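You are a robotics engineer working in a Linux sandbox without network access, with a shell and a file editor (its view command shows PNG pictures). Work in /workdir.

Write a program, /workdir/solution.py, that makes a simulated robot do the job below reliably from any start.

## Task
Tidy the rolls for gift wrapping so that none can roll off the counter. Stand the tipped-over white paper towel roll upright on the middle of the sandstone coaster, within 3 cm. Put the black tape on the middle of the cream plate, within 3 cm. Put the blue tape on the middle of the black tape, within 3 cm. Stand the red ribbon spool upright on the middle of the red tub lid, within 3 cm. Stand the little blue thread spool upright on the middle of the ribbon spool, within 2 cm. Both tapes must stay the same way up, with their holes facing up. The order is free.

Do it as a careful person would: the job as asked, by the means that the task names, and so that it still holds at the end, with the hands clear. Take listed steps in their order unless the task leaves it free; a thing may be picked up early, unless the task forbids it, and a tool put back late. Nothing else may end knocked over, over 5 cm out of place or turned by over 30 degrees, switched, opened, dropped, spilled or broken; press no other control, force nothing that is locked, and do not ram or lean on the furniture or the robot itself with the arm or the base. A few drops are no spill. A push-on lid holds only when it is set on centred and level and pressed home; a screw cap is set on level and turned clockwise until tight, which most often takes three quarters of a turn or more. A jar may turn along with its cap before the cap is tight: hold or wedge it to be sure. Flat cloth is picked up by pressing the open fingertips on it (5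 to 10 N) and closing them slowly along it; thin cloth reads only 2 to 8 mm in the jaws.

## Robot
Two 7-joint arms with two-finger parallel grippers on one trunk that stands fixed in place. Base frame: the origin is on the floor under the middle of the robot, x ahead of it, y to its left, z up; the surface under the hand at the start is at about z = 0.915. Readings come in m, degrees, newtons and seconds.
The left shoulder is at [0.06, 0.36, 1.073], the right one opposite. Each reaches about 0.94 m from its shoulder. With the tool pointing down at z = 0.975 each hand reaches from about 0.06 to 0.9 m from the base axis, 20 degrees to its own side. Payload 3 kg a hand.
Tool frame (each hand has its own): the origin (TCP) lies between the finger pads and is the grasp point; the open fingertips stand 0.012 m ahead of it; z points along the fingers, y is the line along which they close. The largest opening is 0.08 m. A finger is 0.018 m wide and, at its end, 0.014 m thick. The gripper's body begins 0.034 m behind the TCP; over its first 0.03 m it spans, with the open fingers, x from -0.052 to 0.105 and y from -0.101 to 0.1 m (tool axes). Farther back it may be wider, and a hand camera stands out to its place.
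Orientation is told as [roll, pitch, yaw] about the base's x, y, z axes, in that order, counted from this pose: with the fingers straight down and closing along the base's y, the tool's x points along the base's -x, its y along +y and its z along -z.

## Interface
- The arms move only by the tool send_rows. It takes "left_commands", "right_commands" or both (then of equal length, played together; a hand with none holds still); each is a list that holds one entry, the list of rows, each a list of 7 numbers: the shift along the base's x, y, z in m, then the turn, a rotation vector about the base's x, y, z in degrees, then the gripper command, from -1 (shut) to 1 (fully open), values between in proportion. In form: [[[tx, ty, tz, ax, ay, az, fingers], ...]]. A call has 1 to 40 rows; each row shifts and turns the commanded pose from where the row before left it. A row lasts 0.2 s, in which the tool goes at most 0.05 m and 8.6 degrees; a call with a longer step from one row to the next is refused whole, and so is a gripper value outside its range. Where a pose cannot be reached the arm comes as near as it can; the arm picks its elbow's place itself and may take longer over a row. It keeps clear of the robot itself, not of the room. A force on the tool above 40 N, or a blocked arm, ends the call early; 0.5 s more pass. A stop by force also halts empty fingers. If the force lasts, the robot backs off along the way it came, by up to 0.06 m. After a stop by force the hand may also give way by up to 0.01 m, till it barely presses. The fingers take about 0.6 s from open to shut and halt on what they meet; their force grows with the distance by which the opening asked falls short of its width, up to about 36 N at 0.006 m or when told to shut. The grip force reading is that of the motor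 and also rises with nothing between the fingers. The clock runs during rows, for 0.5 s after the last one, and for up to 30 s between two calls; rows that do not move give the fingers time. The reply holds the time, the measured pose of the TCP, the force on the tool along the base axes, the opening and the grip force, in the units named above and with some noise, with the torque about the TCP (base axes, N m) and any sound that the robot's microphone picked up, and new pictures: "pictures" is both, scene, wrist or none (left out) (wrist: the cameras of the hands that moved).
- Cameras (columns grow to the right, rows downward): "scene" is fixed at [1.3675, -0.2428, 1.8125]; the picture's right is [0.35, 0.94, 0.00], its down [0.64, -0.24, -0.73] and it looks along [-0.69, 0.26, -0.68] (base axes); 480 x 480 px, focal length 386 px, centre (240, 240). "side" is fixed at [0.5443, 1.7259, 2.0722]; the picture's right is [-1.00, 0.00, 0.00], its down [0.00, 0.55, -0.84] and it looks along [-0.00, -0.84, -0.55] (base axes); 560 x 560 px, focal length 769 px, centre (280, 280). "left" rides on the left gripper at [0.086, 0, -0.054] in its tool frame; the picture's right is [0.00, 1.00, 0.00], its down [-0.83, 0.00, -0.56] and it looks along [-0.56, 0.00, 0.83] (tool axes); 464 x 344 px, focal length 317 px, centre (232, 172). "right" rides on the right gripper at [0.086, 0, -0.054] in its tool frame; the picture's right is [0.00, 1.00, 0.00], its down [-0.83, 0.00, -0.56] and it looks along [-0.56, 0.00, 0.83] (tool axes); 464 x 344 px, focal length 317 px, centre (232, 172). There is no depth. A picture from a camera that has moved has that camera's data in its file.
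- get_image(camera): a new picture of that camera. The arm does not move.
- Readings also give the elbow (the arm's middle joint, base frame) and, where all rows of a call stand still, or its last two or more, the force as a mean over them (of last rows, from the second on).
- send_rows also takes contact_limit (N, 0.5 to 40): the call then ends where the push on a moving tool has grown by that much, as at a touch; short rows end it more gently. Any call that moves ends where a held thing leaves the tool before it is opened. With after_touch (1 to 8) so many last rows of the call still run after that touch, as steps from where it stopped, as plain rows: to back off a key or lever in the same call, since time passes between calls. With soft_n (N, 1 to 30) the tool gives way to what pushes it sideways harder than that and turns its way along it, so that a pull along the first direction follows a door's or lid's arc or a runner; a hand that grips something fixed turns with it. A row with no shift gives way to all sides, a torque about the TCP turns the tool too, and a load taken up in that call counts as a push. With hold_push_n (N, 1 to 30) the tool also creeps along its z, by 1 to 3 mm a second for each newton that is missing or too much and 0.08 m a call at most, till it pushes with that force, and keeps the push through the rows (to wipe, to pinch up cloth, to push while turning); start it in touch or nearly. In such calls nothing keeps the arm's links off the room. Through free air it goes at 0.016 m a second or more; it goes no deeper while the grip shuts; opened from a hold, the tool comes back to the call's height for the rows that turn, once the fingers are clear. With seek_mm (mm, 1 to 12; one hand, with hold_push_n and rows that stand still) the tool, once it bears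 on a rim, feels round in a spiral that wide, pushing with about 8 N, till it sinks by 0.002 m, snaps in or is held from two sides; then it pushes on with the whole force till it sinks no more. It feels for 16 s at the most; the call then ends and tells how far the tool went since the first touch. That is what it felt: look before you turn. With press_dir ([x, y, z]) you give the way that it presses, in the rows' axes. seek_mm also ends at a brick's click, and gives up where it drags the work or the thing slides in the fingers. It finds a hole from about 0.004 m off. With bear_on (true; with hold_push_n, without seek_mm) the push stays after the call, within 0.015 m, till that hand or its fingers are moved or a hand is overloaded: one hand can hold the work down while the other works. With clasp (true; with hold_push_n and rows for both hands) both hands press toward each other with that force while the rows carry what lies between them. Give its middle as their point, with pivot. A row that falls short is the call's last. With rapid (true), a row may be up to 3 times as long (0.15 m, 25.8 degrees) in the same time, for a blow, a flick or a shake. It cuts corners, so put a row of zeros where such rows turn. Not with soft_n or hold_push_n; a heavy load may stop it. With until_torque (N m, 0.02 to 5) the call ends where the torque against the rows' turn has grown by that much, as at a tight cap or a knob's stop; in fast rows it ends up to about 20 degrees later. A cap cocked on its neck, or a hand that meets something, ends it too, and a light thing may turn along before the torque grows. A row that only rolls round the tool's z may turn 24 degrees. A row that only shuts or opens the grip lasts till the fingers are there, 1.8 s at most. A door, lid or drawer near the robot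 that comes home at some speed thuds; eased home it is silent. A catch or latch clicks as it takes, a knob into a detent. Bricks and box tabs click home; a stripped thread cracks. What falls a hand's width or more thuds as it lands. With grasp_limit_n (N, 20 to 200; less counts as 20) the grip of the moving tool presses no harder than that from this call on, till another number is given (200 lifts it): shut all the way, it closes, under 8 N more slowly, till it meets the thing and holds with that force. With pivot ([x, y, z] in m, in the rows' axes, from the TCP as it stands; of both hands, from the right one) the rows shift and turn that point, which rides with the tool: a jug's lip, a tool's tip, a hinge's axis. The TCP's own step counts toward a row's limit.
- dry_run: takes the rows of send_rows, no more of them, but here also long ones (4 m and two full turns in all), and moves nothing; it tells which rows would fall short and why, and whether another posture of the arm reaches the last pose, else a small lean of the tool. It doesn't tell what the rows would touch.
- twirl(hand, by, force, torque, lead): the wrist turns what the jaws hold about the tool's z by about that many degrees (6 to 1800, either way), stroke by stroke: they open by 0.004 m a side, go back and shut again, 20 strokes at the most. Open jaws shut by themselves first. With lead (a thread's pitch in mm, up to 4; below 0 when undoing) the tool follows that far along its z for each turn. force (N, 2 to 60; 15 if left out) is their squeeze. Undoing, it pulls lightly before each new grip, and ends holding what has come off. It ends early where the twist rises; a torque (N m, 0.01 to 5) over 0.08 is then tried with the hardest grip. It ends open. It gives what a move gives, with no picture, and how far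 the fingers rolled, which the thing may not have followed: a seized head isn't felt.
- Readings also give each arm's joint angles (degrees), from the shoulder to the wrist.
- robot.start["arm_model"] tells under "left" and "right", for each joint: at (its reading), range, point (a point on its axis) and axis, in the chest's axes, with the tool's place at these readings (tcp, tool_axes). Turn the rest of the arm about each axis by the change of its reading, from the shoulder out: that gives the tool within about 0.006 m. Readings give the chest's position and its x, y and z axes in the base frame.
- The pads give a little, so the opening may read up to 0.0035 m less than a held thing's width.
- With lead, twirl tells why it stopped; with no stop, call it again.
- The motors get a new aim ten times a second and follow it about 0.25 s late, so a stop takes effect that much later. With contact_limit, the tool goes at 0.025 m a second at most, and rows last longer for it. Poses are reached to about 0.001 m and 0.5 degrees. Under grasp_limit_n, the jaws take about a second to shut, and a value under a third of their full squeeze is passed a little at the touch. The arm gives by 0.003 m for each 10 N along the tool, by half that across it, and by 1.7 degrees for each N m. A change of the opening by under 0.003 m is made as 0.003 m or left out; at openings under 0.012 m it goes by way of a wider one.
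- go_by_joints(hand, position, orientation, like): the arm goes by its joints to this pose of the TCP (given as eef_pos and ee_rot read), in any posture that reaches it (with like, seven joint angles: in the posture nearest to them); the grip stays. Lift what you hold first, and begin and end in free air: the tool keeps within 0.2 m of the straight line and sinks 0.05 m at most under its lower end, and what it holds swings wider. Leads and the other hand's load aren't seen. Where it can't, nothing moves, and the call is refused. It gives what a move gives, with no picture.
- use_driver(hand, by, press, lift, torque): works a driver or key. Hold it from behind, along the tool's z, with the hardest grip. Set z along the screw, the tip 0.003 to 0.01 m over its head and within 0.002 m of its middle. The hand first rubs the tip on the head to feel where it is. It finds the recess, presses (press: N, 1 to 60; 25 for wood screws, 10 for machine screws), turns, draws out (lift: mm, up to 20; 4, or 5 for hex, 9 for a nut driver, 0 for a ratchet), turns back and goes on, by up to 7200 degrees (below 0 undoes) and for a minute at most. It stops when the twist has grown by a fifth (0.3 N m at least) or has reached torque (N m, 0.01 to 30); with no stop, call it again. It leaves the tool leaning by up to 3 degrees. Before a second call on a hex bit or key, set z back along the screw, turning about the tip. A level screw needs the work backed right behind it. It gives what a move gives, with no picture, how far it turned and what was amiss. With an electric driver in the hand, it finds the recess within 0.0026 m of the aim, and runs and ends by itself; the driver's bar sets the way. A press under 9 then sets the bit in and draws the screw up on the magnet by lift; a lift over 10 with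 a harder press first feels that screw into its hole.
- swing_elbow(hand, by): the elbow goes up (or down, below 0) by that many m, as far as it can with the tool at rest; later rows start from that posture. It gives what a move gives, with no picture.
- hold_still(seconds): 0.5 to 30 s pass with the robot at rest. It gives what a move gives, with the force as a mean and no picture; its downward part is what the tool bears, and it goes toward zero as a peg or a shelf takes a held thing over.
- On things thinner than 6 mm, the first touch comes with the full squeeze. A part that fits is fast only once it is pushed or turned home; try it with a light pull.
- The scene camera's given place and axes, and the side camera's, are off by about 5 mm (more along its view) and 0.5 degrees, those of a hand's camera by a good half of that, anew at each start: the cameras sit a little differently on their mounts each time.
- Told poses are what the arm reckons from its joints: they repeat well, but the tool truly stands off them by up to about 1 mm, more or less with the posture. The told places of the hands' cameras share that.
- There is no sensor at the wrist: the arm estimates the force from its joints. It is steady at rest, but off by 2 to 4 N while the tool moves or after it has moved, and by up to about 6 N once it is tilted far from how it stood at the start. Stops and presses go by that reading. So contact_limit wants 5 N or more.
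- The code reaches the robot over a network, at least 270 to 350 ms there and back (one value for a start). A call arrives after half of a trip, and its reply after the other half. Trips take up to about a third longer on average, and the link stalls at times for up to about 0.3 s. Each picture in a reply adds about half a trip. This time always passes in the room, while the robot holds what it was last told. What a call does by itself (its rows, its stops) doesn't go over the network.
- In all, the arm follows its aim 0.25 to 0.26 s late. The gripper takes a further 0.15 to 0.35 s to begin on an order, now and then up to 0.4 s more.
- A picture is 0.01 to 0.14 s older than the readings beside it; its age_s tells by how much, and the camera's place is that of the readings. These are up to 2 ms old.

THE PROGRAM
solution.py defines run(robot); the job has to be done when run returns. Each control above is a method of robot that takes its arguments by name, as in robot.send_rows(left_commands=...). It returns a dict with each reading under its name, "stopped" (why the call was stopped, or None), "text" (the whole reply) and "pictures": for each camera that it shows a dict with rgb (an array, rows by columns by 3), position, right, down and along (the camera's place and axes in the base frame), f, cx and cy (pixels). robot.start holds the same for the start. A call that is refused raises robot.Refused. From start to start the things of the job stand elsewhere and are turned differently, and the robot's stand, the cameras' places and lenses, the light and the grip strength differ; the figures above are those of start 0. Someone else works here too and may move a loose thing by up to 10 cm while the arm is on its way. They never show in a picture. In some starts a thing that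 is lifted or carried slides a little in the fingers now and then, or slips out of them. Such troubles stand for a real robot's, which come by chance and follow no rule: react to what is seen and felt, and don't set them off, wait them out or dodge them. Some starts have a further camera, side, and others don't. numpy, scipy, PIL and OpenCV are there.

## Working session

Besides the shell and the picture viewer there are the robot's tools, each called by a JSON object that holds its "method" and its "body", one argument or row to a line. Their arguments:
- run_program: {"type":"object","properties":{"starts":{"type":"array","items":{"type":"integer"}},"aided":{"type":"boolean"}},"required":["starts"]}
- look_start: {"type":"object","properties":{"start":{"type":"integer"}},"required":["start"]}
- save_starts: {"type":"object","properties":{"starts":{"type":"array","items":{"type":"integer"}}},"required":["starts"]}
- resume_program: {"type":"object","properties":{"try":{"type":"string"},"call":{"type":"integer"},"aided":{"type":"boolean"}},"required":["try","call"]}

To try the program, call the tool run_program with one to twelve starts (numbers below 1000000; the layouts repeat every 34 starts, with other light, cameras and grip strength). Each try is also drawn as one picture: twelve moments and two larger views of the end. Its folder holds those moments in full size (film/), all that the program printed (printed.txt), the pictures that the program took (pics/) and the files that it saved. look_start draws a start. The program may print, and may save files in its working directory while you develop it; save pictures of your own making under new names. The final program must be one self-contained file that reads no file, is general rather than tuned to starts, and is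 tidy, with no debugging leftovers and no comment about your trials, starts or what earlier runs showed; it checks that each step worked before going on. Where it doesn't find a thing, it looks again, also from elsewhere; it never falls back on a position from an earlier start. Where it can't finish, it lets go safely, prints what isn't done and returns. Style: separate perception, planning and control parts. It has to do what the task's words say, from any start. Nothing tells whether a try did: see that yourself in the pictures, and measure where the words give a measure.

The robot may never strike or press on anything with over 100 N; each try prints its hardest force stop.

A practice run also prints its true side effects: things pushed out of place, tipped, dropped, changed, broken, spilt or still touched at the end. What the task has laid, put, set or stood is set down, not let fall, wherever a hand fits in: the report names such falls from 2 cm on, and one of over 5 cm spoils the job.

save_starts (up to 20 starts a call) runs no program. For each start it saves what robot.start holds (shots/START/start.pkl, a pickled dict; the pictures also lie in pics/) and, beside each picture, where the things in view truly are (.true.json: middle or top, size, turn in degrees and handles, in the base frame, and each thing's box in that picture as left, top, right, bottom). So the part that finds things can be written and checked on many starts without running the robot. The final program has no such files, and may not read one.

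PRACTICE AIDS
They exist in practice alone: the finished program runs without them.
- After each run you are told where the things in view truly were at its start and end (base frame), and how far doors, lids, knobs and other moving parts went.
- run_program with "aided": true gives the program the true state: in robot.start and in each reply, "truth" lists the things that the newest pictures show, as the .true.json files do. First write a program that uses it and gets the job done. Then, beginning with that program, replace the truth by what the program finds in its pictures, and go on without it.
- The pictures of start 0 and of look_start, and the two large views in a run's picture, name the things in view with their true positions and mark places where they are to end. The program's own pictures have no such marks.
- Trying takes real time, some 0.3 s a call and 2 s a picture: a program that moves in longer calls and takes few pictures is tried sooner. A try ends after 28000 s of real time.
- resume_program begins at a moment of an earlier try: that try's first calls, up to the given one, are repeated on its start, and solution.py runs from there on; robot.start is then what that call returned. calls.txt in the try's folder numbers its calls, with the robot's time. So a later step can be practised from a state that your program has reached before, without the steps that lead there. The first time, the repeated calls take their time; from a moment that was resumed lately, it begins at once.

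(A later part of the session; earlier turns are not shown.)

{"method": "run_program", "body": {
  "starts": [17,22,23,24,25,26,27,28,29,30,31,32],
  "aided": true
}}

```text
start 17: the program ran to its end; ended at 352 s after 201 calls; force stops 0; side effects: none; picture: runs/008_start17/film.png
truly, at the start (base frame, m): paper towel roll middle [0.919, -0.428, 0.951], turned 76.0 degrees; sandstone coaster middle [0.554, -0.336, 0.918], turned -63.0 degrees; duct tape middle [0.6, -0.16, 0.939], turned 80.0 degrees; side plate middle [0.499, 0.084, 0.924], turned -109.0 degrees; masking tape middle [0.731, 0.317, 0.927], turned 180.0 degrees; ribbon spool middle [0.439, 0.487, 0.935], turned -172.0 degrees; food tub lid middle [0.837, 0.504, 1.013], turned 41.0 degrees; thread spool middle [0.604, 0.414, 0.931], turned 27.0 degrees; gift box lid middle [0.742, 0.009, 1.174], turned -72.0 degrees; pink gift box middle [0.742, 0.009, 1.118], turned -72.0 degrees; gift box lid middle [0.738, 0.005, 1.038], turned -81.0 degrees; pink gift box middle [0.738, 0.005, 0.981], turned -81.0 degrees
truly, at the end (base frame, m): paper towel roll middle [0.552, -0.337, 1.062], turned 44.0 degrees; sandstone coaster middle [0.554, -0.336, 0.918], turned -63.0 degrees; duct tape middle [0.499, 0.084, 0.945], turned 125.0 degrees; side plate middle [0.499, 0.084, 0.924], turned -109.0 degrees; masking tape middle [0.499, 0.083, 0.982], turned 165.0 degrees; ribbon spool middle [0.836, 0.505, 1.038], turned -157.0 degrees; food tub lid middle [0.837, 0.504, 1.013], turned 41.0 degrees; thread spool middle [0.835, 0.506, 1.074], turned 42.0 degrees; ribbed tumbler middle [0.455, -0.735, 1.001], turned -47.0 degrees
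truly, parts that move: end cabinet drawer slides from 0 (shut) to 420 (open) mm: 0 at the start, 0 to 0 on the way, 0 at the end
Done: the black tape upright on the middle of the plate
Done: the blue tape upright on the middle of the black tape
Done: the ribbon spool upright on the middle of the tub lid
Done: the thread spool upright on the middle of the ribbon spool
Done: the paper towel roll upright on the middle of the coaster

start 22: the program ran to its end; ended at 367 s after 196 calls; force stops 0; side effects: none; picture: runs/008_start22/film.png
truly, at the start (base frame, m): paper towel roll middle [0.869, -0.428, 0.951], turned 76.0 degrees; sandstone coaster middle [0.685, -0.231, 0.918], turned 176.0 degrees; duct tape middle [0.412, -0.27, 0.939], turned 171.0 degrees; side plate middle [0.448, 0.067, 0.924], turned -90.0 degrees; masking tape middle [0.671, 0.449, 0.927], turned 175.0 degrees; ribbon spool middle [0.413, 0.413, 0.935], turned -142.0 degrees; food tub lid middle [0.848, 0.476, 1.013], turned 154.0 degrees; thread spool middle [0.542, 0.27, 0.931], turned -179.0 degrees; gift box lid middle [0.692, 0.009, 1.174], turned -72.0 degrees; pink gift box middle [0.692, 0.009, 1.118], turned -72.0 degrees; gift box lid middle [0.688, 0.005, 1.038], turned -81.0 degrees; pink gift box middle [0.688, 0.005, 0.981], turned -81.0 degrees; cake candles pack middle [0.856, -0.04, 1.008], turned -84.0 degrees; ribbed tumbler middle [0.65, -0.438, 0.989], turned -14.0 degrees; treat bags pack middle [0.905, -0.07, 1.02], turned -76.0 degrees; balloons pack middle [0.87, 0.22, 1.024], turned -100.0 degrees
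truly, at the end (base frame, m): paper towel roll middle [0.684, -0.231, 1.062], turned 14.0 degrees; sandstone coaster middle [0.685, -0.231, 0.918], turned 176.0 degrees; duct tape middle [0.449, 0.067, 0.946], turned 166.0 degrees; side plate middle [0.448, 0.067, 0.924], turned -90.0 degrees; masking tape middle [0.452, 0.069, 0.982], turned 130.0 degrees; ribbon spool middle [0.847, 0.477, 1.038], turned 128.0 degrees; food tub lid middle [0.848, 0.476, 1.013], turned 155.0 degrees; thread spool middle [0.847, 0.477, 1.074], turned 106.0 degrees; ribbed tumbler middle [0.405, -0.735, 1.001], turned -47.0 degrees
Done: the black tape upright on the middle of the plate
Done: the blue tape upright on the middle of the black tape
Done: the ribbon spool upright on the middle of the tub lid
Done: the thread spool upright on the middle of the ribbon spool
Done: the paper towel roll upright on the middle of the coaster

start 23: the program ran to its end; ended at 402 s after 199 calls; force stops 0; side effects: none; picture: runs/008_start23/film.png
truly, at the start (base frame, m): paper towel roll middle [0.919, -0.428, 0.951], turned 76.0 degrees; sandstone coaster middle [0.7, -0.309, 0.918], turned 87.0 degrees; duct tape middle [0.56, -0.071, 0.939], turned -97.0 degrees; side plate middle [0.488, 0.132, 0.924], turned 176.0 degrees; masking tape middle [0.55, 0.347, 0.927], turned -156.0 degrees; ribbon spool middle [0.493, 0.534, 0.935], turned -53.0 degrees; food tub lid middle [0.872, 0.464, 1.013], turned -179.0 degrees; thread spool middle [0.668, 0.429, 0.931], turned -57.0 degrees; gift box lid middle [0.742, 0.009, 1.174], turned -72.0 degrees; pink gift box middle [0.742, 0.009, 1.118], turned -72.0 degrees; gift box lid middle [0.738, 0.005, 1.038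], turned -81.0 degrees; pink gift box middle [0.738, 0.005, 0.981], turned -81.0 degrees
truly, at the end (base frame, m): paper towel roll middle [0.97, -0.229, 0.951], turned 77.0 degrees; sandstone coaster middle [0.7, -0.309, 0.918], turned 87.0 degrees; duct tape middle [0.488, 0.133, 0.946], turned -51.0 degrees; side plate middle [0.488, 0.132, 0.924], turned 176.0 degrees; masking tape middle [0.485, 0.126, 0.982], turned 179.0 degrees; ribbon spool middle [0.866, 0.466, 1.038], turned -68.0 degrees; food tub lid middle [0.872, 0.464, 1.013], turned -179.0 degrees; thread spool middle [0.864, 0.465, 1.074], turned -57.0 degrees; ribbed tumbler middle [0.455, -0.735, 1.001], turned -47.0 degrees
132 s: the blue tape slipped
355 s: the paper towel roll slipped
360 s: the right hand did not arrive (out of reach)
382 s: there is no way to move the paper towel roll
382 s: there is no way to move the paper towel roll
382 s: there is no way to move the paper towel roll
382 s: there is no way to move the paper towel roll
382 s: there is no way to move the paper towel roll
382 s: there is no way to move the paper towel roll
382 s: there is no way to move the paper towel roll
Done: the black tape upright on the middle of the plate
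Done: the blue tape upright on the middle of the black tape
Done: the ribbon spool upright on the middle of the tub lid
Done: the thread spool upright on the middle of the ribbon spool
NOT done: the paper towel roll upright on the middle of the coaster

start 24: the program ran to its end; ended at 348 s after 200 calls; force stops 0; side effects: none; picture: runs/008_start24/film.png
truly, at the start (base frame, m): paper towel roll middle [0.769, -0.378, 0.951], turned 76.0 degrees; sandstone coaster middle [0.564, -0.131, 0.918], turned -10.0 degrees; duct tape middle [0.358, -0.194, 0.939], turned -3.0 degrees; side plate middle [0.316, 0.07, 0.924], turned 4.0 degrees; masking tape middle [0.321, 0.29, 0.927], turned 104.0 degrees; ribbon spool middle [0.373, 0.455, 0.935], turned -46.0 degrees; food tub lid middle [0.687, 0.576, 1.013], turned -52.0 degrees; thread spool middle [0.491, 0.421, 0.931], turned 53.0 degrees; gift box lid middle [0.592, 0.059, 1.174], turned -72.0 degrees; pink gift box middle [0.592, 0.059, 1.118], turned -72.0 degrees; gift box lid middle [0.588, 0.055, 1.038], turned -81.0 degrees; pink gift box middle [0.588, 0.055, 0.981], turned -81.0 degrees; cake candles pack middle [0.756, 0.01, 1.008], turned -84.0 degrees; treat bags pack middle [0.805, -0.02, 1.02], turned -76.0 degrees; streamers pack middle [0.807, 0.14, 1.036], turned -90.0 degrees; paper straws pack middle [0.87, -0.005, 1.041], turned -94.0 degrees
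truly, at the end (base frame, m): paper towel roll middle [0.564, -0.133, 1.062], turned 119.0 degrees; sandstone coaster middle [0.564, -0.131, 0.918], turned -10.0 degrees; duct tape middle [0.318, 0.07, 0.946], turned -5.0 degrees; side plate middle [0.316, 0.07, 0.924], turned 4.0 degrees; masking tape middle [0.318, 0.07, 0.982], turned 59.0 degrees; ribbon spool middle [0.686, 0.576, 1.038], turned -76.0 degrees; food tub lid middle [0.687, 0.576, 1.013], turned -52.0 degrees; thread spool middle [0.686, 0.576, 1.074], turned 68.0 degrees; ribbed tumbler middle [0.305, -0.685, 1.001], turned -47.0 degrees; ribbed tumbler middle [0.55, -0.388, 0.989], turned -14.0 degrees
truly, parts that move: outlet reset button slides from 0 (shut) to 4 (open) mm: 0 at the start, 0 to 0 on the way, 0 at the end
Done: the black tape upright on the middle of the plate
Done: the blue tape upright on the middle of the black tape
Done: the ribbon spool upright on the middle of the tub lid
Done: the thread spool upright on the middle of the ribbon spool
Done: the paper towel roll upright on the middle of the coaster

start 25: the program ran to its end; ended at 429 s after 224 calls; force stops 0; side effects: none; picture: runs/008_start25/film.png
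truly, at the start (base frame, m): paper towel roll middle [0.819, -0.378, 0.951], turned 76.0 degrees; sandstone coaster middle [0.459, -0.362, 0.918], turned -107.0 degrees; duct tape middle [0.524, -0.191, 0.939], turned -63.0 degrees; side plate middle [0.395, 0.108, 0.924], turned 159.0 degrees; masking tape middle [0.545, 0.439, 0.927], turned -148.0 degrees; ribbon spool middle [0.407, 0.456, 0.935], turned 110.0 degrees; food tub lid middle [0.808, 0.528, 1.013], turned -66.0 degrees; thread spool middle [0.365, 0.53, 0.931], turned -158.0 degrees; gift box lid middle [0.642, 0.059, 1.174], turned -72.0 degrees; pink gift box middle [0.642, 0.059, 1.118], turned -72.0 degrees; gift box lid middle [0.638, 0.055, 1.038], turned -81.0 degrees; pink gift box middle [0.638, 0.055, 0.981], turned -81.0 degrees; food tub middle [0.808, 0.528, 0.961], turned -66.0 degrees; cake candles pack middle [0.806, 0.01, 1.008], turned -84.0 degrees; balloons pack middle [0.82, 0.27, 1.024], turned -100.0 degrees; ribbed tumbler middle [0.6, -0.388, 0.989], turned -14.0 degrees
truly, at the end (base frame, m): paper towel roll middle [0.46, -0.364, 1.062], turned 172.0 degrees; sandstone coaster middle [0.459, -0.362, 0.918], turned -107.0 degrees; duct tape middle [0.394, 0.108, 0.946], turned -16.0 degrees; side plate middle [0.395, 0.108, 0.924], turned 159.0 degrees; masking tape middle [0.396, 0.108, 0.982], turned -175.0 degrees; ribbon spool middle [0.807, 0.53, 1.038], turned 34.0 degrees; food tub lid middle [0.808, 0.528, 1.013], turned -66.0 degrees; thread spool middle [0.807, 0.531, 1.074], turned 112.0 degrees; ribbed tumbler middle [0.355, -0.685, 1.001], turned -47.0 degrees; ribbed tumbler middle [0.6, -0.388, 0.989], turned -14.0 degrees
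truly, parts that move: outlet test button slides from 0 (shut) to 2 (open) mm: -0 at the start, -0 to -0 on the way, -0 at the end; outlet reset button slides from 0 (shut) to 4 (open) mm: 0 at the start, 0 to 0 on the way, 0 at the end
303 s: the right hand did not arrive (stopped in row 18 (right hand): the arm was blocked; the commanded pose is now the measured one)
309 s: the right hand did not arrive (out of reach)
316 s: the right hand did not arrive (out of reach)
Done: the black tape upright on the middle of the plate
Done: the blue tape upright on the middle of the black tape
Done: the ribbon spool upright on the middle of the tub lid
Done: the thread spool upright on the middle of the ribbon spool
Done: the paper towel roll upright on the middle of the coaster

start 26: the program ran to its end; ended at 439 s after 234 calls; force stops 0; side effects: none; picture: runs/008_start26/film.png
truly, at the start (base frame, m): paper towel roll middle [0.869, -0.378, 0.951], turned 76.0 degrees; sandstone coaster middle [0.56, -0.096, 0.918], turned -111.0 degrees; duct tape middle [0.402, -0.199, 0.939], turned 55.0 degrees; side plate middle [0.436, 0.109, 0.924], turned -9.0 degrees; masking tape middle [0.534, 0.383, 0.927], turned 150.0 degrees; ribbon spool middle [0.385, 0.411, 0.935], turned -135.0 degrees; food tub lid middle [0.771, 0.578, 1.013], turned -42.0 degrees; thread spool middle [0.384, 0.545, 0.931], turned -77.0 degrees; gift box lid middle [0.692, 0.059, 1.174], turned -72.0 degrees; pink gift box middle [0.692, 0.059, 1.118], turned -72.0 degrees; gift box lid middle [0.688, 0.055, 1.038], turned -81.0 degrees; pink gift box middle [0.688, 0.055, 0.981], turned -81.0 degrees; cake candles pack middle [0.856, 0.01, 1.008], turned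 -84.0 degrees; treat bags pack middle [0.905, -0.02, 1.02], turned -76.0 degrees; ribbed tumbler middle [0.65, -0.388, 0.989], turned -14.0 degrees; paper straws pack middle [0.97, -0.005, 1.041], turned -94.0 degrees
truly, at the end (base frame, m): paper towel roll middle [0.559, -0.101, 1.062], turned 59.0 degrees; sandstone coaster middle [0.56, -0.096, 0.918], turned -111.0 degrees; duct tape middle [0.438, 0.108, 0.946], turned 55.0 degrees; side plate middle [0.436, 0.109, 0.924], turned -9.0 degrees; masking tape middle [0.439, 0.105, 0.982], turned 124.0 degrees; ribbon spool middle [0.771, 0.579, 1.038], turned 166.0 degrees; food tub lid middle [0.771, 0.578, 1.013], turned -42.0 degrees; thread spool middle [0.772, 0.581, 1.074], turned -134.0 degrees; ribbed tumbler middle [0.405, -0.685, 1.001], turned -47.0 degrees
truly, parts that move: end cabinet drawer slides from 0 (shut) to 420 (open) mm: 0 at the start, 0 to 0 on the way, 0 at the end
126 s: the blue tape slipped
277 s: the thread spool is not where it was
Done: the black tape upright on the middle of the plate
Done: the blue tape upright on the middle of the black tape
Done: the ribbon spool upright on the middle of the tub lid
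Done: the thread spool upright on the middle of the ribbon spool
Done: the paper towel roll upright on the middle of the coaster

start 27: the program ran to its end; ended at 478 s after 249 calls; force stops 0; side effects: none; picture: runs/008_start27/film.png
truly, at the start (base frame, m): paper towel roll middle [0.819, -0.378, 0.951], turned 76.0 degrees; sandstone coaster middle [0.631, -0.096, 0.918], turned 116.0 degrees; duct tape middle [0.439, -0.141, 0.939], turned -63.0 degrees; side plate middle [0.458, 0.1, 0.924], turned -178.0 degrees; masking tape middle [0.584, 0.384, 0.927], turned -139.0 degrees; ribbon spool middle [0.341, 0.407, 0.935], turned -42.0 degrees; food tub lid middle [0.792, 0.535, 1.013], turned -158.0 degrees; thread spool middle [0.341, 0.542, 0.931], turned -154.0 degrees; gift box lid middle [0.642, 0.059, 1.174], turned -72.0 degrees; pink gift box middle [0.642, 0.059, 1.118], turned -72.0 degrees; gift box lid middle [0.638, 0.055, 1.038], turned -81.0 degrees; pink gift box middle [0.638, 0.055, 0.981], turned -81.0 degrees; cake candles pack middle [0.806, 0.01, 1.008], turned -84.0 degrees; treat bags pack middle [0.855, -0.02, 1.02], turned -76.0 degrees; ribbed tumbler middle [0.6, -0.388, 0.989], turned -14.0 degrees; streamers pack middle [0.857, 0.141, 1.036], turned -90.0 degrees
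truly, at the end (base frame, m): paper towel roll middle [0.63, -0.1, 1.062], turned 29.0 degrees; sandstone coaster middle [0.631, -0.096, 0.918], turned 116.0 degrees; duct tape middle [0.458, 0.099, 0.945], turned -27.0 degrees; side plate middle [0.458, 0.1, 0.924], turned -178.0 degrees; masking tape middle [0.457, 0.097, 0.982], turned -153.0 degrees; ribbon spool middle [0.79, 0.535, 1.038], turned -117.0 degrees; food tub lid middle [0.792, 0.535, 1.013], turned -158.0 degrees; thread spool middle [0.789, 0.536, 1.074], turned 117.0 degrees; ribbed tumbler middle [0.355, -0.685, 1.001], turned -47.0 degrees; ribbed tumbler middle [0.6, -0.388, 0.989], turned -14.0 degrees
truly, parts that move: outlet test button slides from 0 (shut) to 2 (open) mm: -0 at the start, -0 to -0 on the way, -0 at the end; outlet reset button slides from 0 (shut) to 4 (open) mm: 0 at the start, 0 to 0 on the way, 0 at the end
76 s: the black tape slipped
119 s: the black tape is not where it was
364 s: the thread spool is not where it was
Done: the black tape upright on the middle of the plate
Done: the blue tape upright on the middle of the black tape
Done: the ribbon spool upright on the middle of the tub lid
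Done: the thread spool upright on the middle of the ribbon spool
Done: the paper towel roll upright on the middle of the coaster

start 28: the program ran to its end; ended at 388 s after 207 calls; force stops 0; side effects: none; picture: runs/008_start28/film.png
truly, at the start (base frame, m): paper towel roll middle [0.819, -0.428, 0.951], turned 76.0 degrees; sandstone coaster middle [0.598, -0.16, 0.918], turned -12.0 degrees; duct tape middle [0.433, -0.257, 0.939], turned -126.0 degrees; side plate middle [0.419, 0.106, 0.924], turned -98.0 degrees; masking tape middle [0.639, 0.213, 0.927], turned -83.0 degrees; ribbon spool middle [0.337, 0.311, 0.935], turned 129.0 degrees; food tub lid middle [0.78, 0.537, 1.013], turned 141.0 degrees; thread spool middle [0.436, 0.428, 0.931], turned 166.0 degrees; gift box lid middle [0.642, 0.009, 1.174], turned -72.0 degrees; pink gift box middle [0.642, 0.009, 1.118], turned -72.0 degrees; gift box lid middle [0.638, 0.005, 1.038], turned -81.0 degrees; pink gift box middle [0.638, 0.005, 0.981], turned -81.0 degrees; cake candles pack middle [0.806, -0.04, 1.008], turned -84.0 degrees; treat bags pack middle [0.855, -0.07, 1.02], turned -76.0 degrees; paper straws pack middle [0.92, -0.055, 1.041], turned -94.0 degrees; ribbed tumbler middle [0.6, -0.438, 0.989], turned -14.0 degrees
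truly, at the end (base frame, m): paper towel roll middle [0.596, -0.163, 1.062], turned 29.0 degrees; sandstone coaster middle [0.598, -0.16, 0.918], turned -12.0 degrees; duct tape middle [0.418, 0.104, 0.946], turned -54.0 degrees; side plate middle [0.419, 0.106, 0.924], turned -98.0 degrees; masking tape middle [0.418, 0.103, 0.982], turned -97.0 degrees; ribbon spool middle [0.777, 0.538, 1.038], turned 54.0 degrees; food tub lid middle [0.78, 0.537, 1.013], turned 141.0 degrees; thread spool middle [0.778, 0.537, 1.074], turned -179.0 degrees; ribbed tumbler middle [0.355, -0.735, 1.001], turned -47.0 degrees; ribbed tumbler middle [0.6, -0.438, 0.989], turned -14.0 degrees
127 s: the blue tape is not where it was
Done: the black tape upright on the middle of the plate
Done: the blue tape upright on the middle of the black tape
Done: the ribbon spool upright on the middle of the tub lid
Done: the thread spool upright on the middle of the ribbon spool
Done: the paper towel roll upright on the middle of the coaster

start 29: the program ran to its end; ended at 460 s after 244 calls; force stops 0; side effects: none; picture: runs/008_start29/film.png
truly, at the start (base frame, m): paper towel roll middle [0.869, -0.428, 0.951], turned 76.0 degrees; sandstone coaster middle [0.47, -0.415, 0.918], turned -27.0 degrees; duct tape middle [0.643, -0.236, 0.939], turned 39.0 degrees; side plate middle [0.48, 0.08, 0.924], turned -90.0 degrees; masking tape middle [0.592, 0.295, 0.927], turned -47.0 degrees; ribbon spool middle [0.406, 0.288, 0.935], turned -39.0 degrees; food tub lid middle [0.809, 0.451, 1.013], turned -134.0 degrees; thread spool middle [0.415, 0.47, 0.931], turned -161.0 degrees; gift box lid middle [0.692, 0.009, 1.174], turned -72.0 degrees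; pink gift box middle [0.692, 0.009, 1.118], turned -72.0 degrees; gift box lid middle [0.688, 0.005, 1.038], turned -81.0 degrees; pink gift box middle [0.688, 0.005, 0.981], turned -81.0 degrees; balloons pack middle [0.87, 0.22, 1.024], turned -100.0 degrees; food tub middle [0.809, 0.451, 0.961], turned -134.0 degrees; party napkins pack middle [0.95, 0.195, 1.049], turned -82.0 degrees
truly, at the end (base frame, m): paper towel roll middle [0.476, -0.422, 1.062], turned -1.0 degrees; sandstone coaster middle [0.47, -0.415, 0.918], turned -27.0 degrees; duct tape middle [0.48, 0.079, 0.946], turned 80.0 degrees; side plate middle [0.48, 0.08, 0.924], turned -90.0 degrees; masking tape middle [0.48, 0.077, 0.982], turned -77.0 degrees; ribbon spool middle [0.81, 0.451, 1.038], turned -100.0 degrees; food tub lid middle [0.809, 0.451, 1.013], turned -134.0 degrees; thread spool middle [0.811, 0.451, 1.074], turned 108.0 degrees; ribbed tumbler middle [0.405, -0.735, 1.001], turned -47.0 degrees
288 s: the thread spool is not where it was
332 s: the coaster cannot be reached with this grasp
Done: the black tape upright on the middle of the plate
Done: the blue tape upright on the middle of the black tape
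Done: the ribbon spool upright on the middle of the tub lid
Done: the thread spool upright on the middle of the ribbon spool
Done: the paper towel roll upright on the middle of the coaster

start 30: the program ran to its end; ended at 532 s after 269 calls; force stops 0; side effects: none; picture: runs/008_start30/film.png
truly, at the start (base frame, m): paper towel roll middle [0.869, -0.428, 0.951], turned 76.0 degrees; sandstone coaster middle [0.493, -0.378, 0.918], turned 179.0 degrees; duct tape middle [0.577, -0.184, 0.939], turned 34.0 degrees; side plate middle [0.449, 0.074, 0.924], turned 160.0 degrees; masking tape middle [0.552, 0.317, 0.927], turned 174.0 degrees; ribbon spool middle [0.382, 0.502, 0.935], turned 83.0 degrees; food tub lid middle [0.838, 0.46, 1.013], turned 57.0 degrees; thread spool middle [0.548, 0.425, 0.931], turned -58.0 degrees; gift box lid middle [0.692, 0.009, 1.174], turned -72.0 degrees; pink gift box middle [0.692, 0.009, 1.118], turned -72.0 degrees; gift box lid middle [0.688, 0.005, 1.038], turned -81.0 degrees; pink gift box middle [0.688, 0.005, 0.981], turned -81.0 degrees; cake candles pack middle [0.856, -0.04, 1.008], turned -84.0 degrees; treat bags pack middle [0.905, -0.07, 1.02], turned -76.0 degrees; streamers pack middle [0.907, 0.09, 1.036], turned -90.0 degrees; ribbed tumbler middle [0.65, -0.438, 0.989], turned -14.0 degrees
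truly, at the end (base frame, m): paper towel roll middle [0.494, -0.381, 1.062], turned -152.0 degrees; sandstone coaster middle [0.493, -0.378, 0.918], turned 179.0 degrees; duct tape middle [0.449, 0.074, 0.945], turned 80.0 degrees; side plate middle [0.449, 0.074, 0.924], turned 160.0 degrees; masking tape middle [0.448, 0.071, 0.982], turned 144.0 degrees; ribbon spool middle [0.836, 0.461, 1.038], turned -22.0 degrees; food tub lid middle [0.838, 0.46, 1.013], turned 57.0 degrees; thread spool middle [0.836, 0.463, 1.074], turned -56.0 degrees; ribbed tumbler middle [0.405, -0.735, 1.001], turned -47.0 degrees
226 s: the thread spool is not where it was
314 s: the coaster cannot be reached with this grasp
317 s: there is no room for the paper towel roll
383 s: the coaster cannot be reached with this grasp
386 s: there is no room for the paper towel roll
Done: the black tape upright on the middle of the plate
Done: the blue tape upright on the middle of the black tape
Done: the ribbon spool upright on the middle of the tub lid
Done: the thread spool upright on the middle of the ribbon spool
Done: the paper towel roll upright on the middle of the coaster

start 31: the program ran to its end; ended at 611 s after 327 calls; force stops 0; side effects: none; picture: runs/008_start31/film.png
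truly, at the start (base frame, m): paper towel roll middle [0.819, -0.428, 0.951], turned 76.0 degrees; sandstone coaster middle [0.624, -0.19, 0.918], turned 154.0 degrees; duct tape middle [0.39, -0.291, 0.939], turned -124.0 degrees; side plate middle [0.375, 0.03, 0.924], turned -2.0 degrees; masking tape middle [0.625, 0.19, 0.927], turned -54.0 degrees; ribbon spool middle [0.433, 0.393, 0.935], turned -47.0 degrees; food tub lid middle [0.821, 0.477, 1.013], turned -148.0 degrees; thread spool middle [0.319, 0.535, 0.931], turned -15.0 degrees; gift box lid middle [0.642, 0.009, 1.174], turned -72.0 degrees; pink gift box middle [0.642, 0.009, 1.118], turned -72.0 degrees; gift box lid middle [0.638, 0.005, 1.038], turned -81.0 degrees; pink gift box middle [0.638, 0.005, 0.981], turned -81.0 degrees; cake candles pack middle [0.806, -0.04, 1.008], turned -84.0 degrees; treat bags pack middle [0.855, -0.07, 1.02], turned -76.0 degrees; ribbed tumbler middle [0.6, -0.438, 0.989], turned -14.0 degrees; paper straws pack middle [0.92, -0.055, 1.041], turned -94.0 degrees
truly, at the end (base frame, m): paper towel roll middle [0.819, -0.428, 0.951], turned 76.0 degrees; sandstone coaster middle [0.624, -0.19, 0.918], turned 154.0 degrees; duct tape middle [0.376, 0.029, 0.946], turned -107.0 degrees; side plate middle [0.375, 0.03, 0.924], turned -2.0 degrees; masking tape middle [0.378, 0.029, 0.982], turned -83.0 degrees; ribbon spool middle [0.825, 0.467, 1.038], turned -107.0 degrees; food tub lid middle [0.821, 0.477, 1.013], turned -148.0 degrees; thread spool middle [0.826, 0.468, 1.074], turned -138.0 degrees; ribbed tumbler middle [0.355, -0.735, 1.001], turned -47.0 degrees; ribbed tumbler middle [0.6, -0.438, 0.989], turned -14.0 degrees
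truly, parts that move: end cabinet drawer slides from 0 (shut) to 420 (open) mm: 0 at the start, 0 to 0 on the way, 0 at the end
230 s: the thread spool is not where it was
340 s: the paper towel roll is not where it was
370 s: the paper towel roll is not where it was
412 s: the paper towel roll is not where it was
442 s: the paper towel roll is not where it was
481 s: the paper towel roll is not where it was
514 s: the paper towel roll is not where it was
550 s: the paper towel roll is not where it was
581 s: the paper towel roll is not where it was
Done: the black tape upright on the middle of the plate
Done: the blue tape upright on the middle of the black tape
Done: the ribbon spool upright on the middle of the tub lid
Done: the thread spool upright on the middle of the ribbon spool
NOT done: the paper towel roll upright on the middle of the coaster

start 32: the program ran to its end; ended at 354 s after 196 calls; force stops 0; side effects: none; picture: runs/008_start32/film.png
truly, at the start (base frame, m): paper towel roll middle [0.769, -0.428, 0.951], turned 76.0 degrees; sandstone coaster middle [0.6, -0.254, 0.918], turned 81.0 degrees; duct tape middle [0.418, -0.246, 0.939], turned 71.0 degrees; side plate middle [0.311, 0.135, 0.924], turned 90.0 degrees; masking tape middle [0.485, 0.447, 0.927], turned 177.0 degrees; ribbon spool middle [0.354, 0.488, 0.935], turned 78.0 degrees; food tub lid middle [0.733, 0.462, 1.013], turned -130.0 degrees; thread spool middle [0.311, 0.313, 0.931], turned -103.0 degrees; gift box lid middle [0.592, 0.009, 1.174], turned -72.0 degrees; pink gift box middle [0.592, 0.009, 1.118], turned -72.0 degrees; gift box lid middle [0.588, 0.005, 1.038], turned -81.0 degrees; cake candles pack middle [0.756, -0.04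, 1.008], turned -84.0 degrees; pink gift box middle [0.588, 0.005, 0.981], turned -81.0 degrees; treat bags pack middle [0.805, -0.07, 1.02], turned -76.0 degrees; paper straws pack middle [0.87, -0.055, 1.041], turned -94.0 degrees; streamers pack middle [0.807, 0.09, 1.036], turned -90.0 degrees
truly, at the end (base frame, m): paper towel roll middle [0.599, -0.25, 1.062], turned 107.0 degrees; sandstone coaster middle [0.6, -0.254, 0.918], turned 81.0 degrees; duct tape middle [0.307, 0.138, 0.946], turned 143.0 degrees; side plate middle [0.311, 0.135, 0.924], turned 90.0 degrees; masking tape middle [0.311, 0.137, 0.983], turned 146.0 degrees; ribbon spool middle [0.732, 0.463, 1.038], turned 18.0 degrees; food tub lid middle [0.733, 0.462, 1.013], turned -130.0 degrees; thread spool middle [0.731, 0.466, 1.074], turned 1.0 degrees; ribbed tumbler middle [0.551, -0.439, 0.989], turned -17.0 degrees; ribbed tumbler middle [0.305, -0.735, 1.001], turned -47.0 degrees
truly, parts that move: outlet reset button slides from 0 (shut) to 4 (open) mm: 0 at the start, 0 to 0 on the way, 0 at the end; end cabinet drawer slides from 0 (shut) to 420 (open) mm: 0 at the start, 0 to 0 on the way, 0 at the end
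Done: the black tape upright on the middle of the plate
Done: the blue tape upright on the middle of the black tape
Done: the ribbon spool upright on the middle of the tub lid
Done: the thread spool upright on the middle of the ribbon spool
Done: the paper towel roll upright on the middle of the coaster
```

```bash
cd /workdir; show(){ awk -v a="$2" '/attempt paper/{f=1} f' runs/008_start$1/log.txt | head -$2 | cut -c1-190; echo; }; show 23 34; show 31 16; show 25 30
```

```text
 309.2 attempt paper towel roll
 314.4   #161 send l 12 (400 520 1361) (-0 9 0) q (-3 -21 -14 94 -8 114 -19) F (-0 1 -2) w 58.7/0 
 315.7   #162 swin l 0 (400 520 1361) (-0 10 0) q (-3 -20 -14 94 -8 115 -19) F (0 -0 -2) w 58.7/0 
 320.3   #163 send r 18 (400 -520 1360) (0 10 -0) q (-3 -20 -14 94 -8 115 -19) F (1 0 0) w 50.2/0 
 321.5   #164 swin r 0 (400 -519 1360) (0 10 -0) q (-3 -20 -14 94 -8 115 -19) F (0 -0 1) w 50.2/0 
 321.5   transfer paper towel roll (700 -310 922) -> <plan 65 right g(842 -409 956)(0 6 166) r(694 -311 1142)(0 -84 16) q(-10 -2 13 126 155 30 -159)> 2.4s
 321.5   viewpoint left coaster -> <(530 -119 1297)(32 12 -103)> 0.2s
 329.5   #165 send l 18 (530 -118 1299) (32 12 -103) q (31 11 25 81 -34 74 -47) F (-1 -1 1) w 58.7/0 
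 329.5 pick right paper towel roll 
 335.3   #166 send r 24 (825 -406 1125) (-0 6 166) q (-2 41 -1 52 -0 81 -169) F (2 -1 -0) w 79.9/0 
 335.3   track paper towel roll [ri167 sc168 si169] -> <paper towel roll (919 -428 950) l90 b166 q0.75 w1.17 err(0 0 -1) t90> 0.3s
 339.8   #170 send r 8 (836 -406 1016) (-0 6 166) q (-1 43 -3 64 1 67 -169) F (-0 1 -0) w 79.9/0 
 339.8   track paper towel roll [ri171 sc172 si173] -> <paper towel roll (918 -427 950) l90 b166 q0.79 w1.00 err(-1 1 -1) t90> 0.3s
 343.1   #174 send r 1 (835 -407 1008) (-0 6 166) q (-2 43 -3 65 1 66 -170) F (1 0 0) w 79.9/0 
 346.6   #175 send r 13 (840 -408 956) (0 6 166) q (-2 47 -2 66 0 61 -170) F (0 1 -0) w 79.9/0 
 349.3   #176 send r 1 (840 -408 956) (0 6 166) q (-2 47 -2 66 0 61 -170) F (1 1 -0) w 54.8/30 
 351.0   #177 send r 4 (840 -408 1006) (0 6 166) q (-2 45 -2 62 0 67 -170) F (1 -0 0) w 54.8/30 
 351.0 line_up right coaster
 351.0   best_release right -> [572.38 <(694 -311 1143)(-1 -84 18)>] 1.7s
 355.2   #178 send r 34 (846 -384 1095) (-5 4 160) q (-3 49 0 42 4 83 -163) F (-0 -0 0) w 0.0/24 stopped in row 6 (right hand): the held thing left the tool; the comma
 355.2 SETBACK in line_up the paper towel roll slipped
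 356.3   #179 send r 1 (846 -383 1095) (-5 4 160) q (-3 49 0 42 4 83 -163) F (-0 0 1) w 0.0/24 
 356.3 give_up_load right
 356.3 let_go right <paper towel roll (922 -410 954) l88 b160 q0.79 w1.00 err(-48 -184 3) t90>
 358.0   #180 send r 1 (846 -383 1095) (-5 4 160) q (-3 49 0 42 4 83 -163) F (-1 0 1) w 79.9/0 
 359.5   #181 send r 4 (840 -386 1131) (-6 4 160) q (-3 53 1 29 3 92 -162) F (-0 -1 1) w 79.9/0 
 359.5 SETBACK in let_go the right hand did not arrive (out of reach)
 359.5 attempt paper towel roll
 359.5 find_again paper towel roll
 359.5   viewpoint right paper towel roll -> <(782 -491 1288)(-26 17 91)> 0.2s
 362.8   #182 send r 10 (782 -492 1289) (-26 17 91) q (0 18 -10 74 -9 61 -102) F (0 0 2) w 79.9/0 
 362.8   viewpoint right paper towel roll -> <(591 -372 1309)(38 6 -59)> 0.3s
 369.5   #184 send r 24 (592 -372 1307) (38 6 -59) q (1 -20 -8 116 28 58 44) F (2 1 2) w 79.9/0 
 369.5   find paper towel roll [ri183 ri185] -> <paper towel roll (1002 -237 950) l90 b166 q0.72 w0.99 err(32 -8 -1) t90> 0.2s

 296.6 attempt paper towel roll
 304.3   #170 send l 20 (401 520 1360) (0 10 0) q (-16 -19 -4 94 -6 115 -22) F (0 -1 1) w 58.8/0 
 305.5   #171 swin l 0 (401 520 1360) (0 10 0) q (-16 -19 -4 94 -6 115 -22) F (0 -1 1) w 58.8/0 
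 310.0   #172 send r 18 (399 -520 1361) (0 10 0) q (-4 -20 -14 94 -8 115 -19) F (1 -1 1) w 49.5/0 
 311.3   #173 swin r 0 (400 -520 1361) (-0 10 0) q (-4 -20 -14 94 -8 115 -19) F (1 -0 1) w 49.5/0 
 311.3   transfer paper towel roll (624 -191 922) -> <plan 18 right g(820 -429 956)(0 -6 -14) r(619 -194 1062)(-0 84 -149) q(1 -3 12 140 154 44 18)> 1.9s
 311.3   viewpoint left coaster -> <(695 -59 1284)(23 20 178)> 0.3s
 320.8   #174 send l 28 (694 -59 1286) (22 19 178) q (20 25 17 63 3 65 -153) F (-1 0 -0) w 58.8/0 
 320.8 pick right paper towel roll 
 324.1   #175 send r 12 (801 -424 1126) (0 -6 -14) q (0 34 -8 63 4 77 8) F (0 -1 2) w 79.5/0 
 324.1   track paper towel roll [ri176 sc177 si178] -> <paper towel roll (822 -429 950) l90 b166 q0.87 w0.95 err(3 -1 -1) t90> 0.3s
 328.6   #179 send r 8 (816 -428 1016) (0 -6 -14) q (0 39 -7 72 4 64 7) F (-1 -2 1) w 79.5/0 
 328.6   track paper towel roll [ri180 sc181 si182] -> <paper towel roll (836 -432 950) l90 b166 q0.87 w0.51 err(17 -4 -1) t90> 0.3s
 328.6   track paper towel roll [ri183 sc184 si185] -> <paper towel roll (846 -435 950) l90 b166 q0.88 w0.52 err(27 -7 -1) t90> 0.3s
 328.6   track paper towel roll [ri186 sc187 si188] -> <paper towel roll (855 -437 950) l90 b166 q0.87 w0.53 err(36 -9 -1) t90> 0.3s
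 328.6   track paper towel roll [ri189 sc190 si191] -> <paper towel roll (862 -439 950) l90 b165 q0.87 w0.52 err(43 -11 -1) t90> 0.3s

 254.4 attempt paper towel roll
 260.4   #140 send l 16 (401 520 1362) (-0 10 -0) q (-2 -20 -15 93 -8 116 -19) F (2 1 -0) w 58.8/0 
 261.6   #141 swin l 0 (401 520 1362) (-0 10 -0) q (-2 -20 -15 93 -8 116 -19) F (2 1 0) w 58.8/0 
 267.0   #142 send r 18 (401 -519 1360) (0 10 -0) q (-8 -20 -11 94 -7 115 -20) F (0 -1 -0) w 50.4/0 
 268.2   #143 swin r 0 (401 -519 1360) (0 10 -0) q (-8 -20 -11 94 -7 115 -20) F (0 -1 -0) w 50.4/0 
 268.2   transfer paper towel roll (459 -364 922) -> <plan 18 right g(800 -374 956)(0 0 -14) r(456 -359 1082)(-121 90 0) q(29 -18 3 159 -89 90 -39)> 1.9s
 268.2   viewpoint left coaster -> <(679 -75 1309)(38 6 -179)> 0.2s
 277.6   #144 send l 28 (679 -75 1308) (38 6 -179) q (28 28 1 55 31 74 -155) F (1 2 1) w 58.8/0 
 277.6 pick right paper towel roll 
 281.3   #145 send r 14 (799 -373 1127) (-0 0 -14) q (1 40 -3 52 2 88 12) F (-0 0 1) w 80.0/0 
 281.3   track paper towel roll [ri146 sc147 si148] -> <paper towel roll (823 -379 950) l90 b166 q0.84 w0.79 err(4 -1 -1) t90> 0.3s
 285.7   #149 send r 8 (805 -374 1015) (0 -0 -15) q (1 40 -3 68 2 72 13) F (0 0 -1) w 80.0/0 
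 285.7   track paper towel roll [ri150 sc151 si152] -> <paper towel roll (818 -378 950) l90 b166 q0.82 w0.76 err(-1 0 -1) t90> 0.3s
 288.7   #153 send r 1 (798 -374 1008) (-0 0 -14) q (1 39 -3 71 2 70 12) F (0 0 -2) w 80.0/0 
 292.3   #154 send r 13 (798 -373 955) (-0 0 -14) q (1 41 -3 75 2 64 12) F (1 0 0) w 80.0/0 
 294.2   #155 send r 1 (798 -373 956) (0 -0 -14) q (1 41 -2 76 2 64 12) F (0 0 1) w 54.7/39 
 295.9   #156 send r 4 (798 -373 1005) (0 -0 -14) q (1 38 -2 72 2 69 12) F (1 1 -2) w 54.7/38 
 295.9 line_up right coaster
 295.9   best_release right -> [30.47 <(460 -358 1082)(32 90 122)>] 1.5s
 303.0   #157 send r 28 (634 -267 1096) (-31 41 17) q (60 43 -58 78 -6 106 -28) F (-1 -5 -0) w 54.7/38 stopped in row 18 (right hand): the arm was blocked; the commanded pos
 303.0 SETBACK in line_up the right hand did not arrive (stopped in row 18 (right hand): the arm was blocked; the commanded pose is now the measured one)
 304.0   #158 send r 1 (634 -267 1096) (-31 40 17) q (60 43 -58 78 -6 106 -28) F (-1 -5 -0) w 54.7/39 
 304.0 put_aside right
 304.0   best_release right -> [1084.97 <(647 -205 1075)(32 90 -85)>] 1.8s
 304.0   best_release right -> [54.78 <(524 -198 1075)(32 90 -160)>] 1.9s
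 308.8   #159 send r 24 (629 -271 1098) (-32 41 18) q (62 41 -58 81 -8 103 -29) F (0 -5 -1) w 54.7/38 
 308.8 SETBACK in put_aside the right hand did not arrive (out of reach)
 309.9   #160 send r 1 (629 -271 1098) (-32 41 18) q (62 41 -58 81 -8 103 -29) F (0 -5 -1) w 54.7/38 
 309.9 lower_anywhere right
 313.4   #161 send r 17 (629 -270 1049) (-33 41 18) q (62 43 -56 85 -7 98 -26) F (-1 -3 -0) w 54.7/38 stopped in row 14 (right hand): the force on the tool changed by as mu
```

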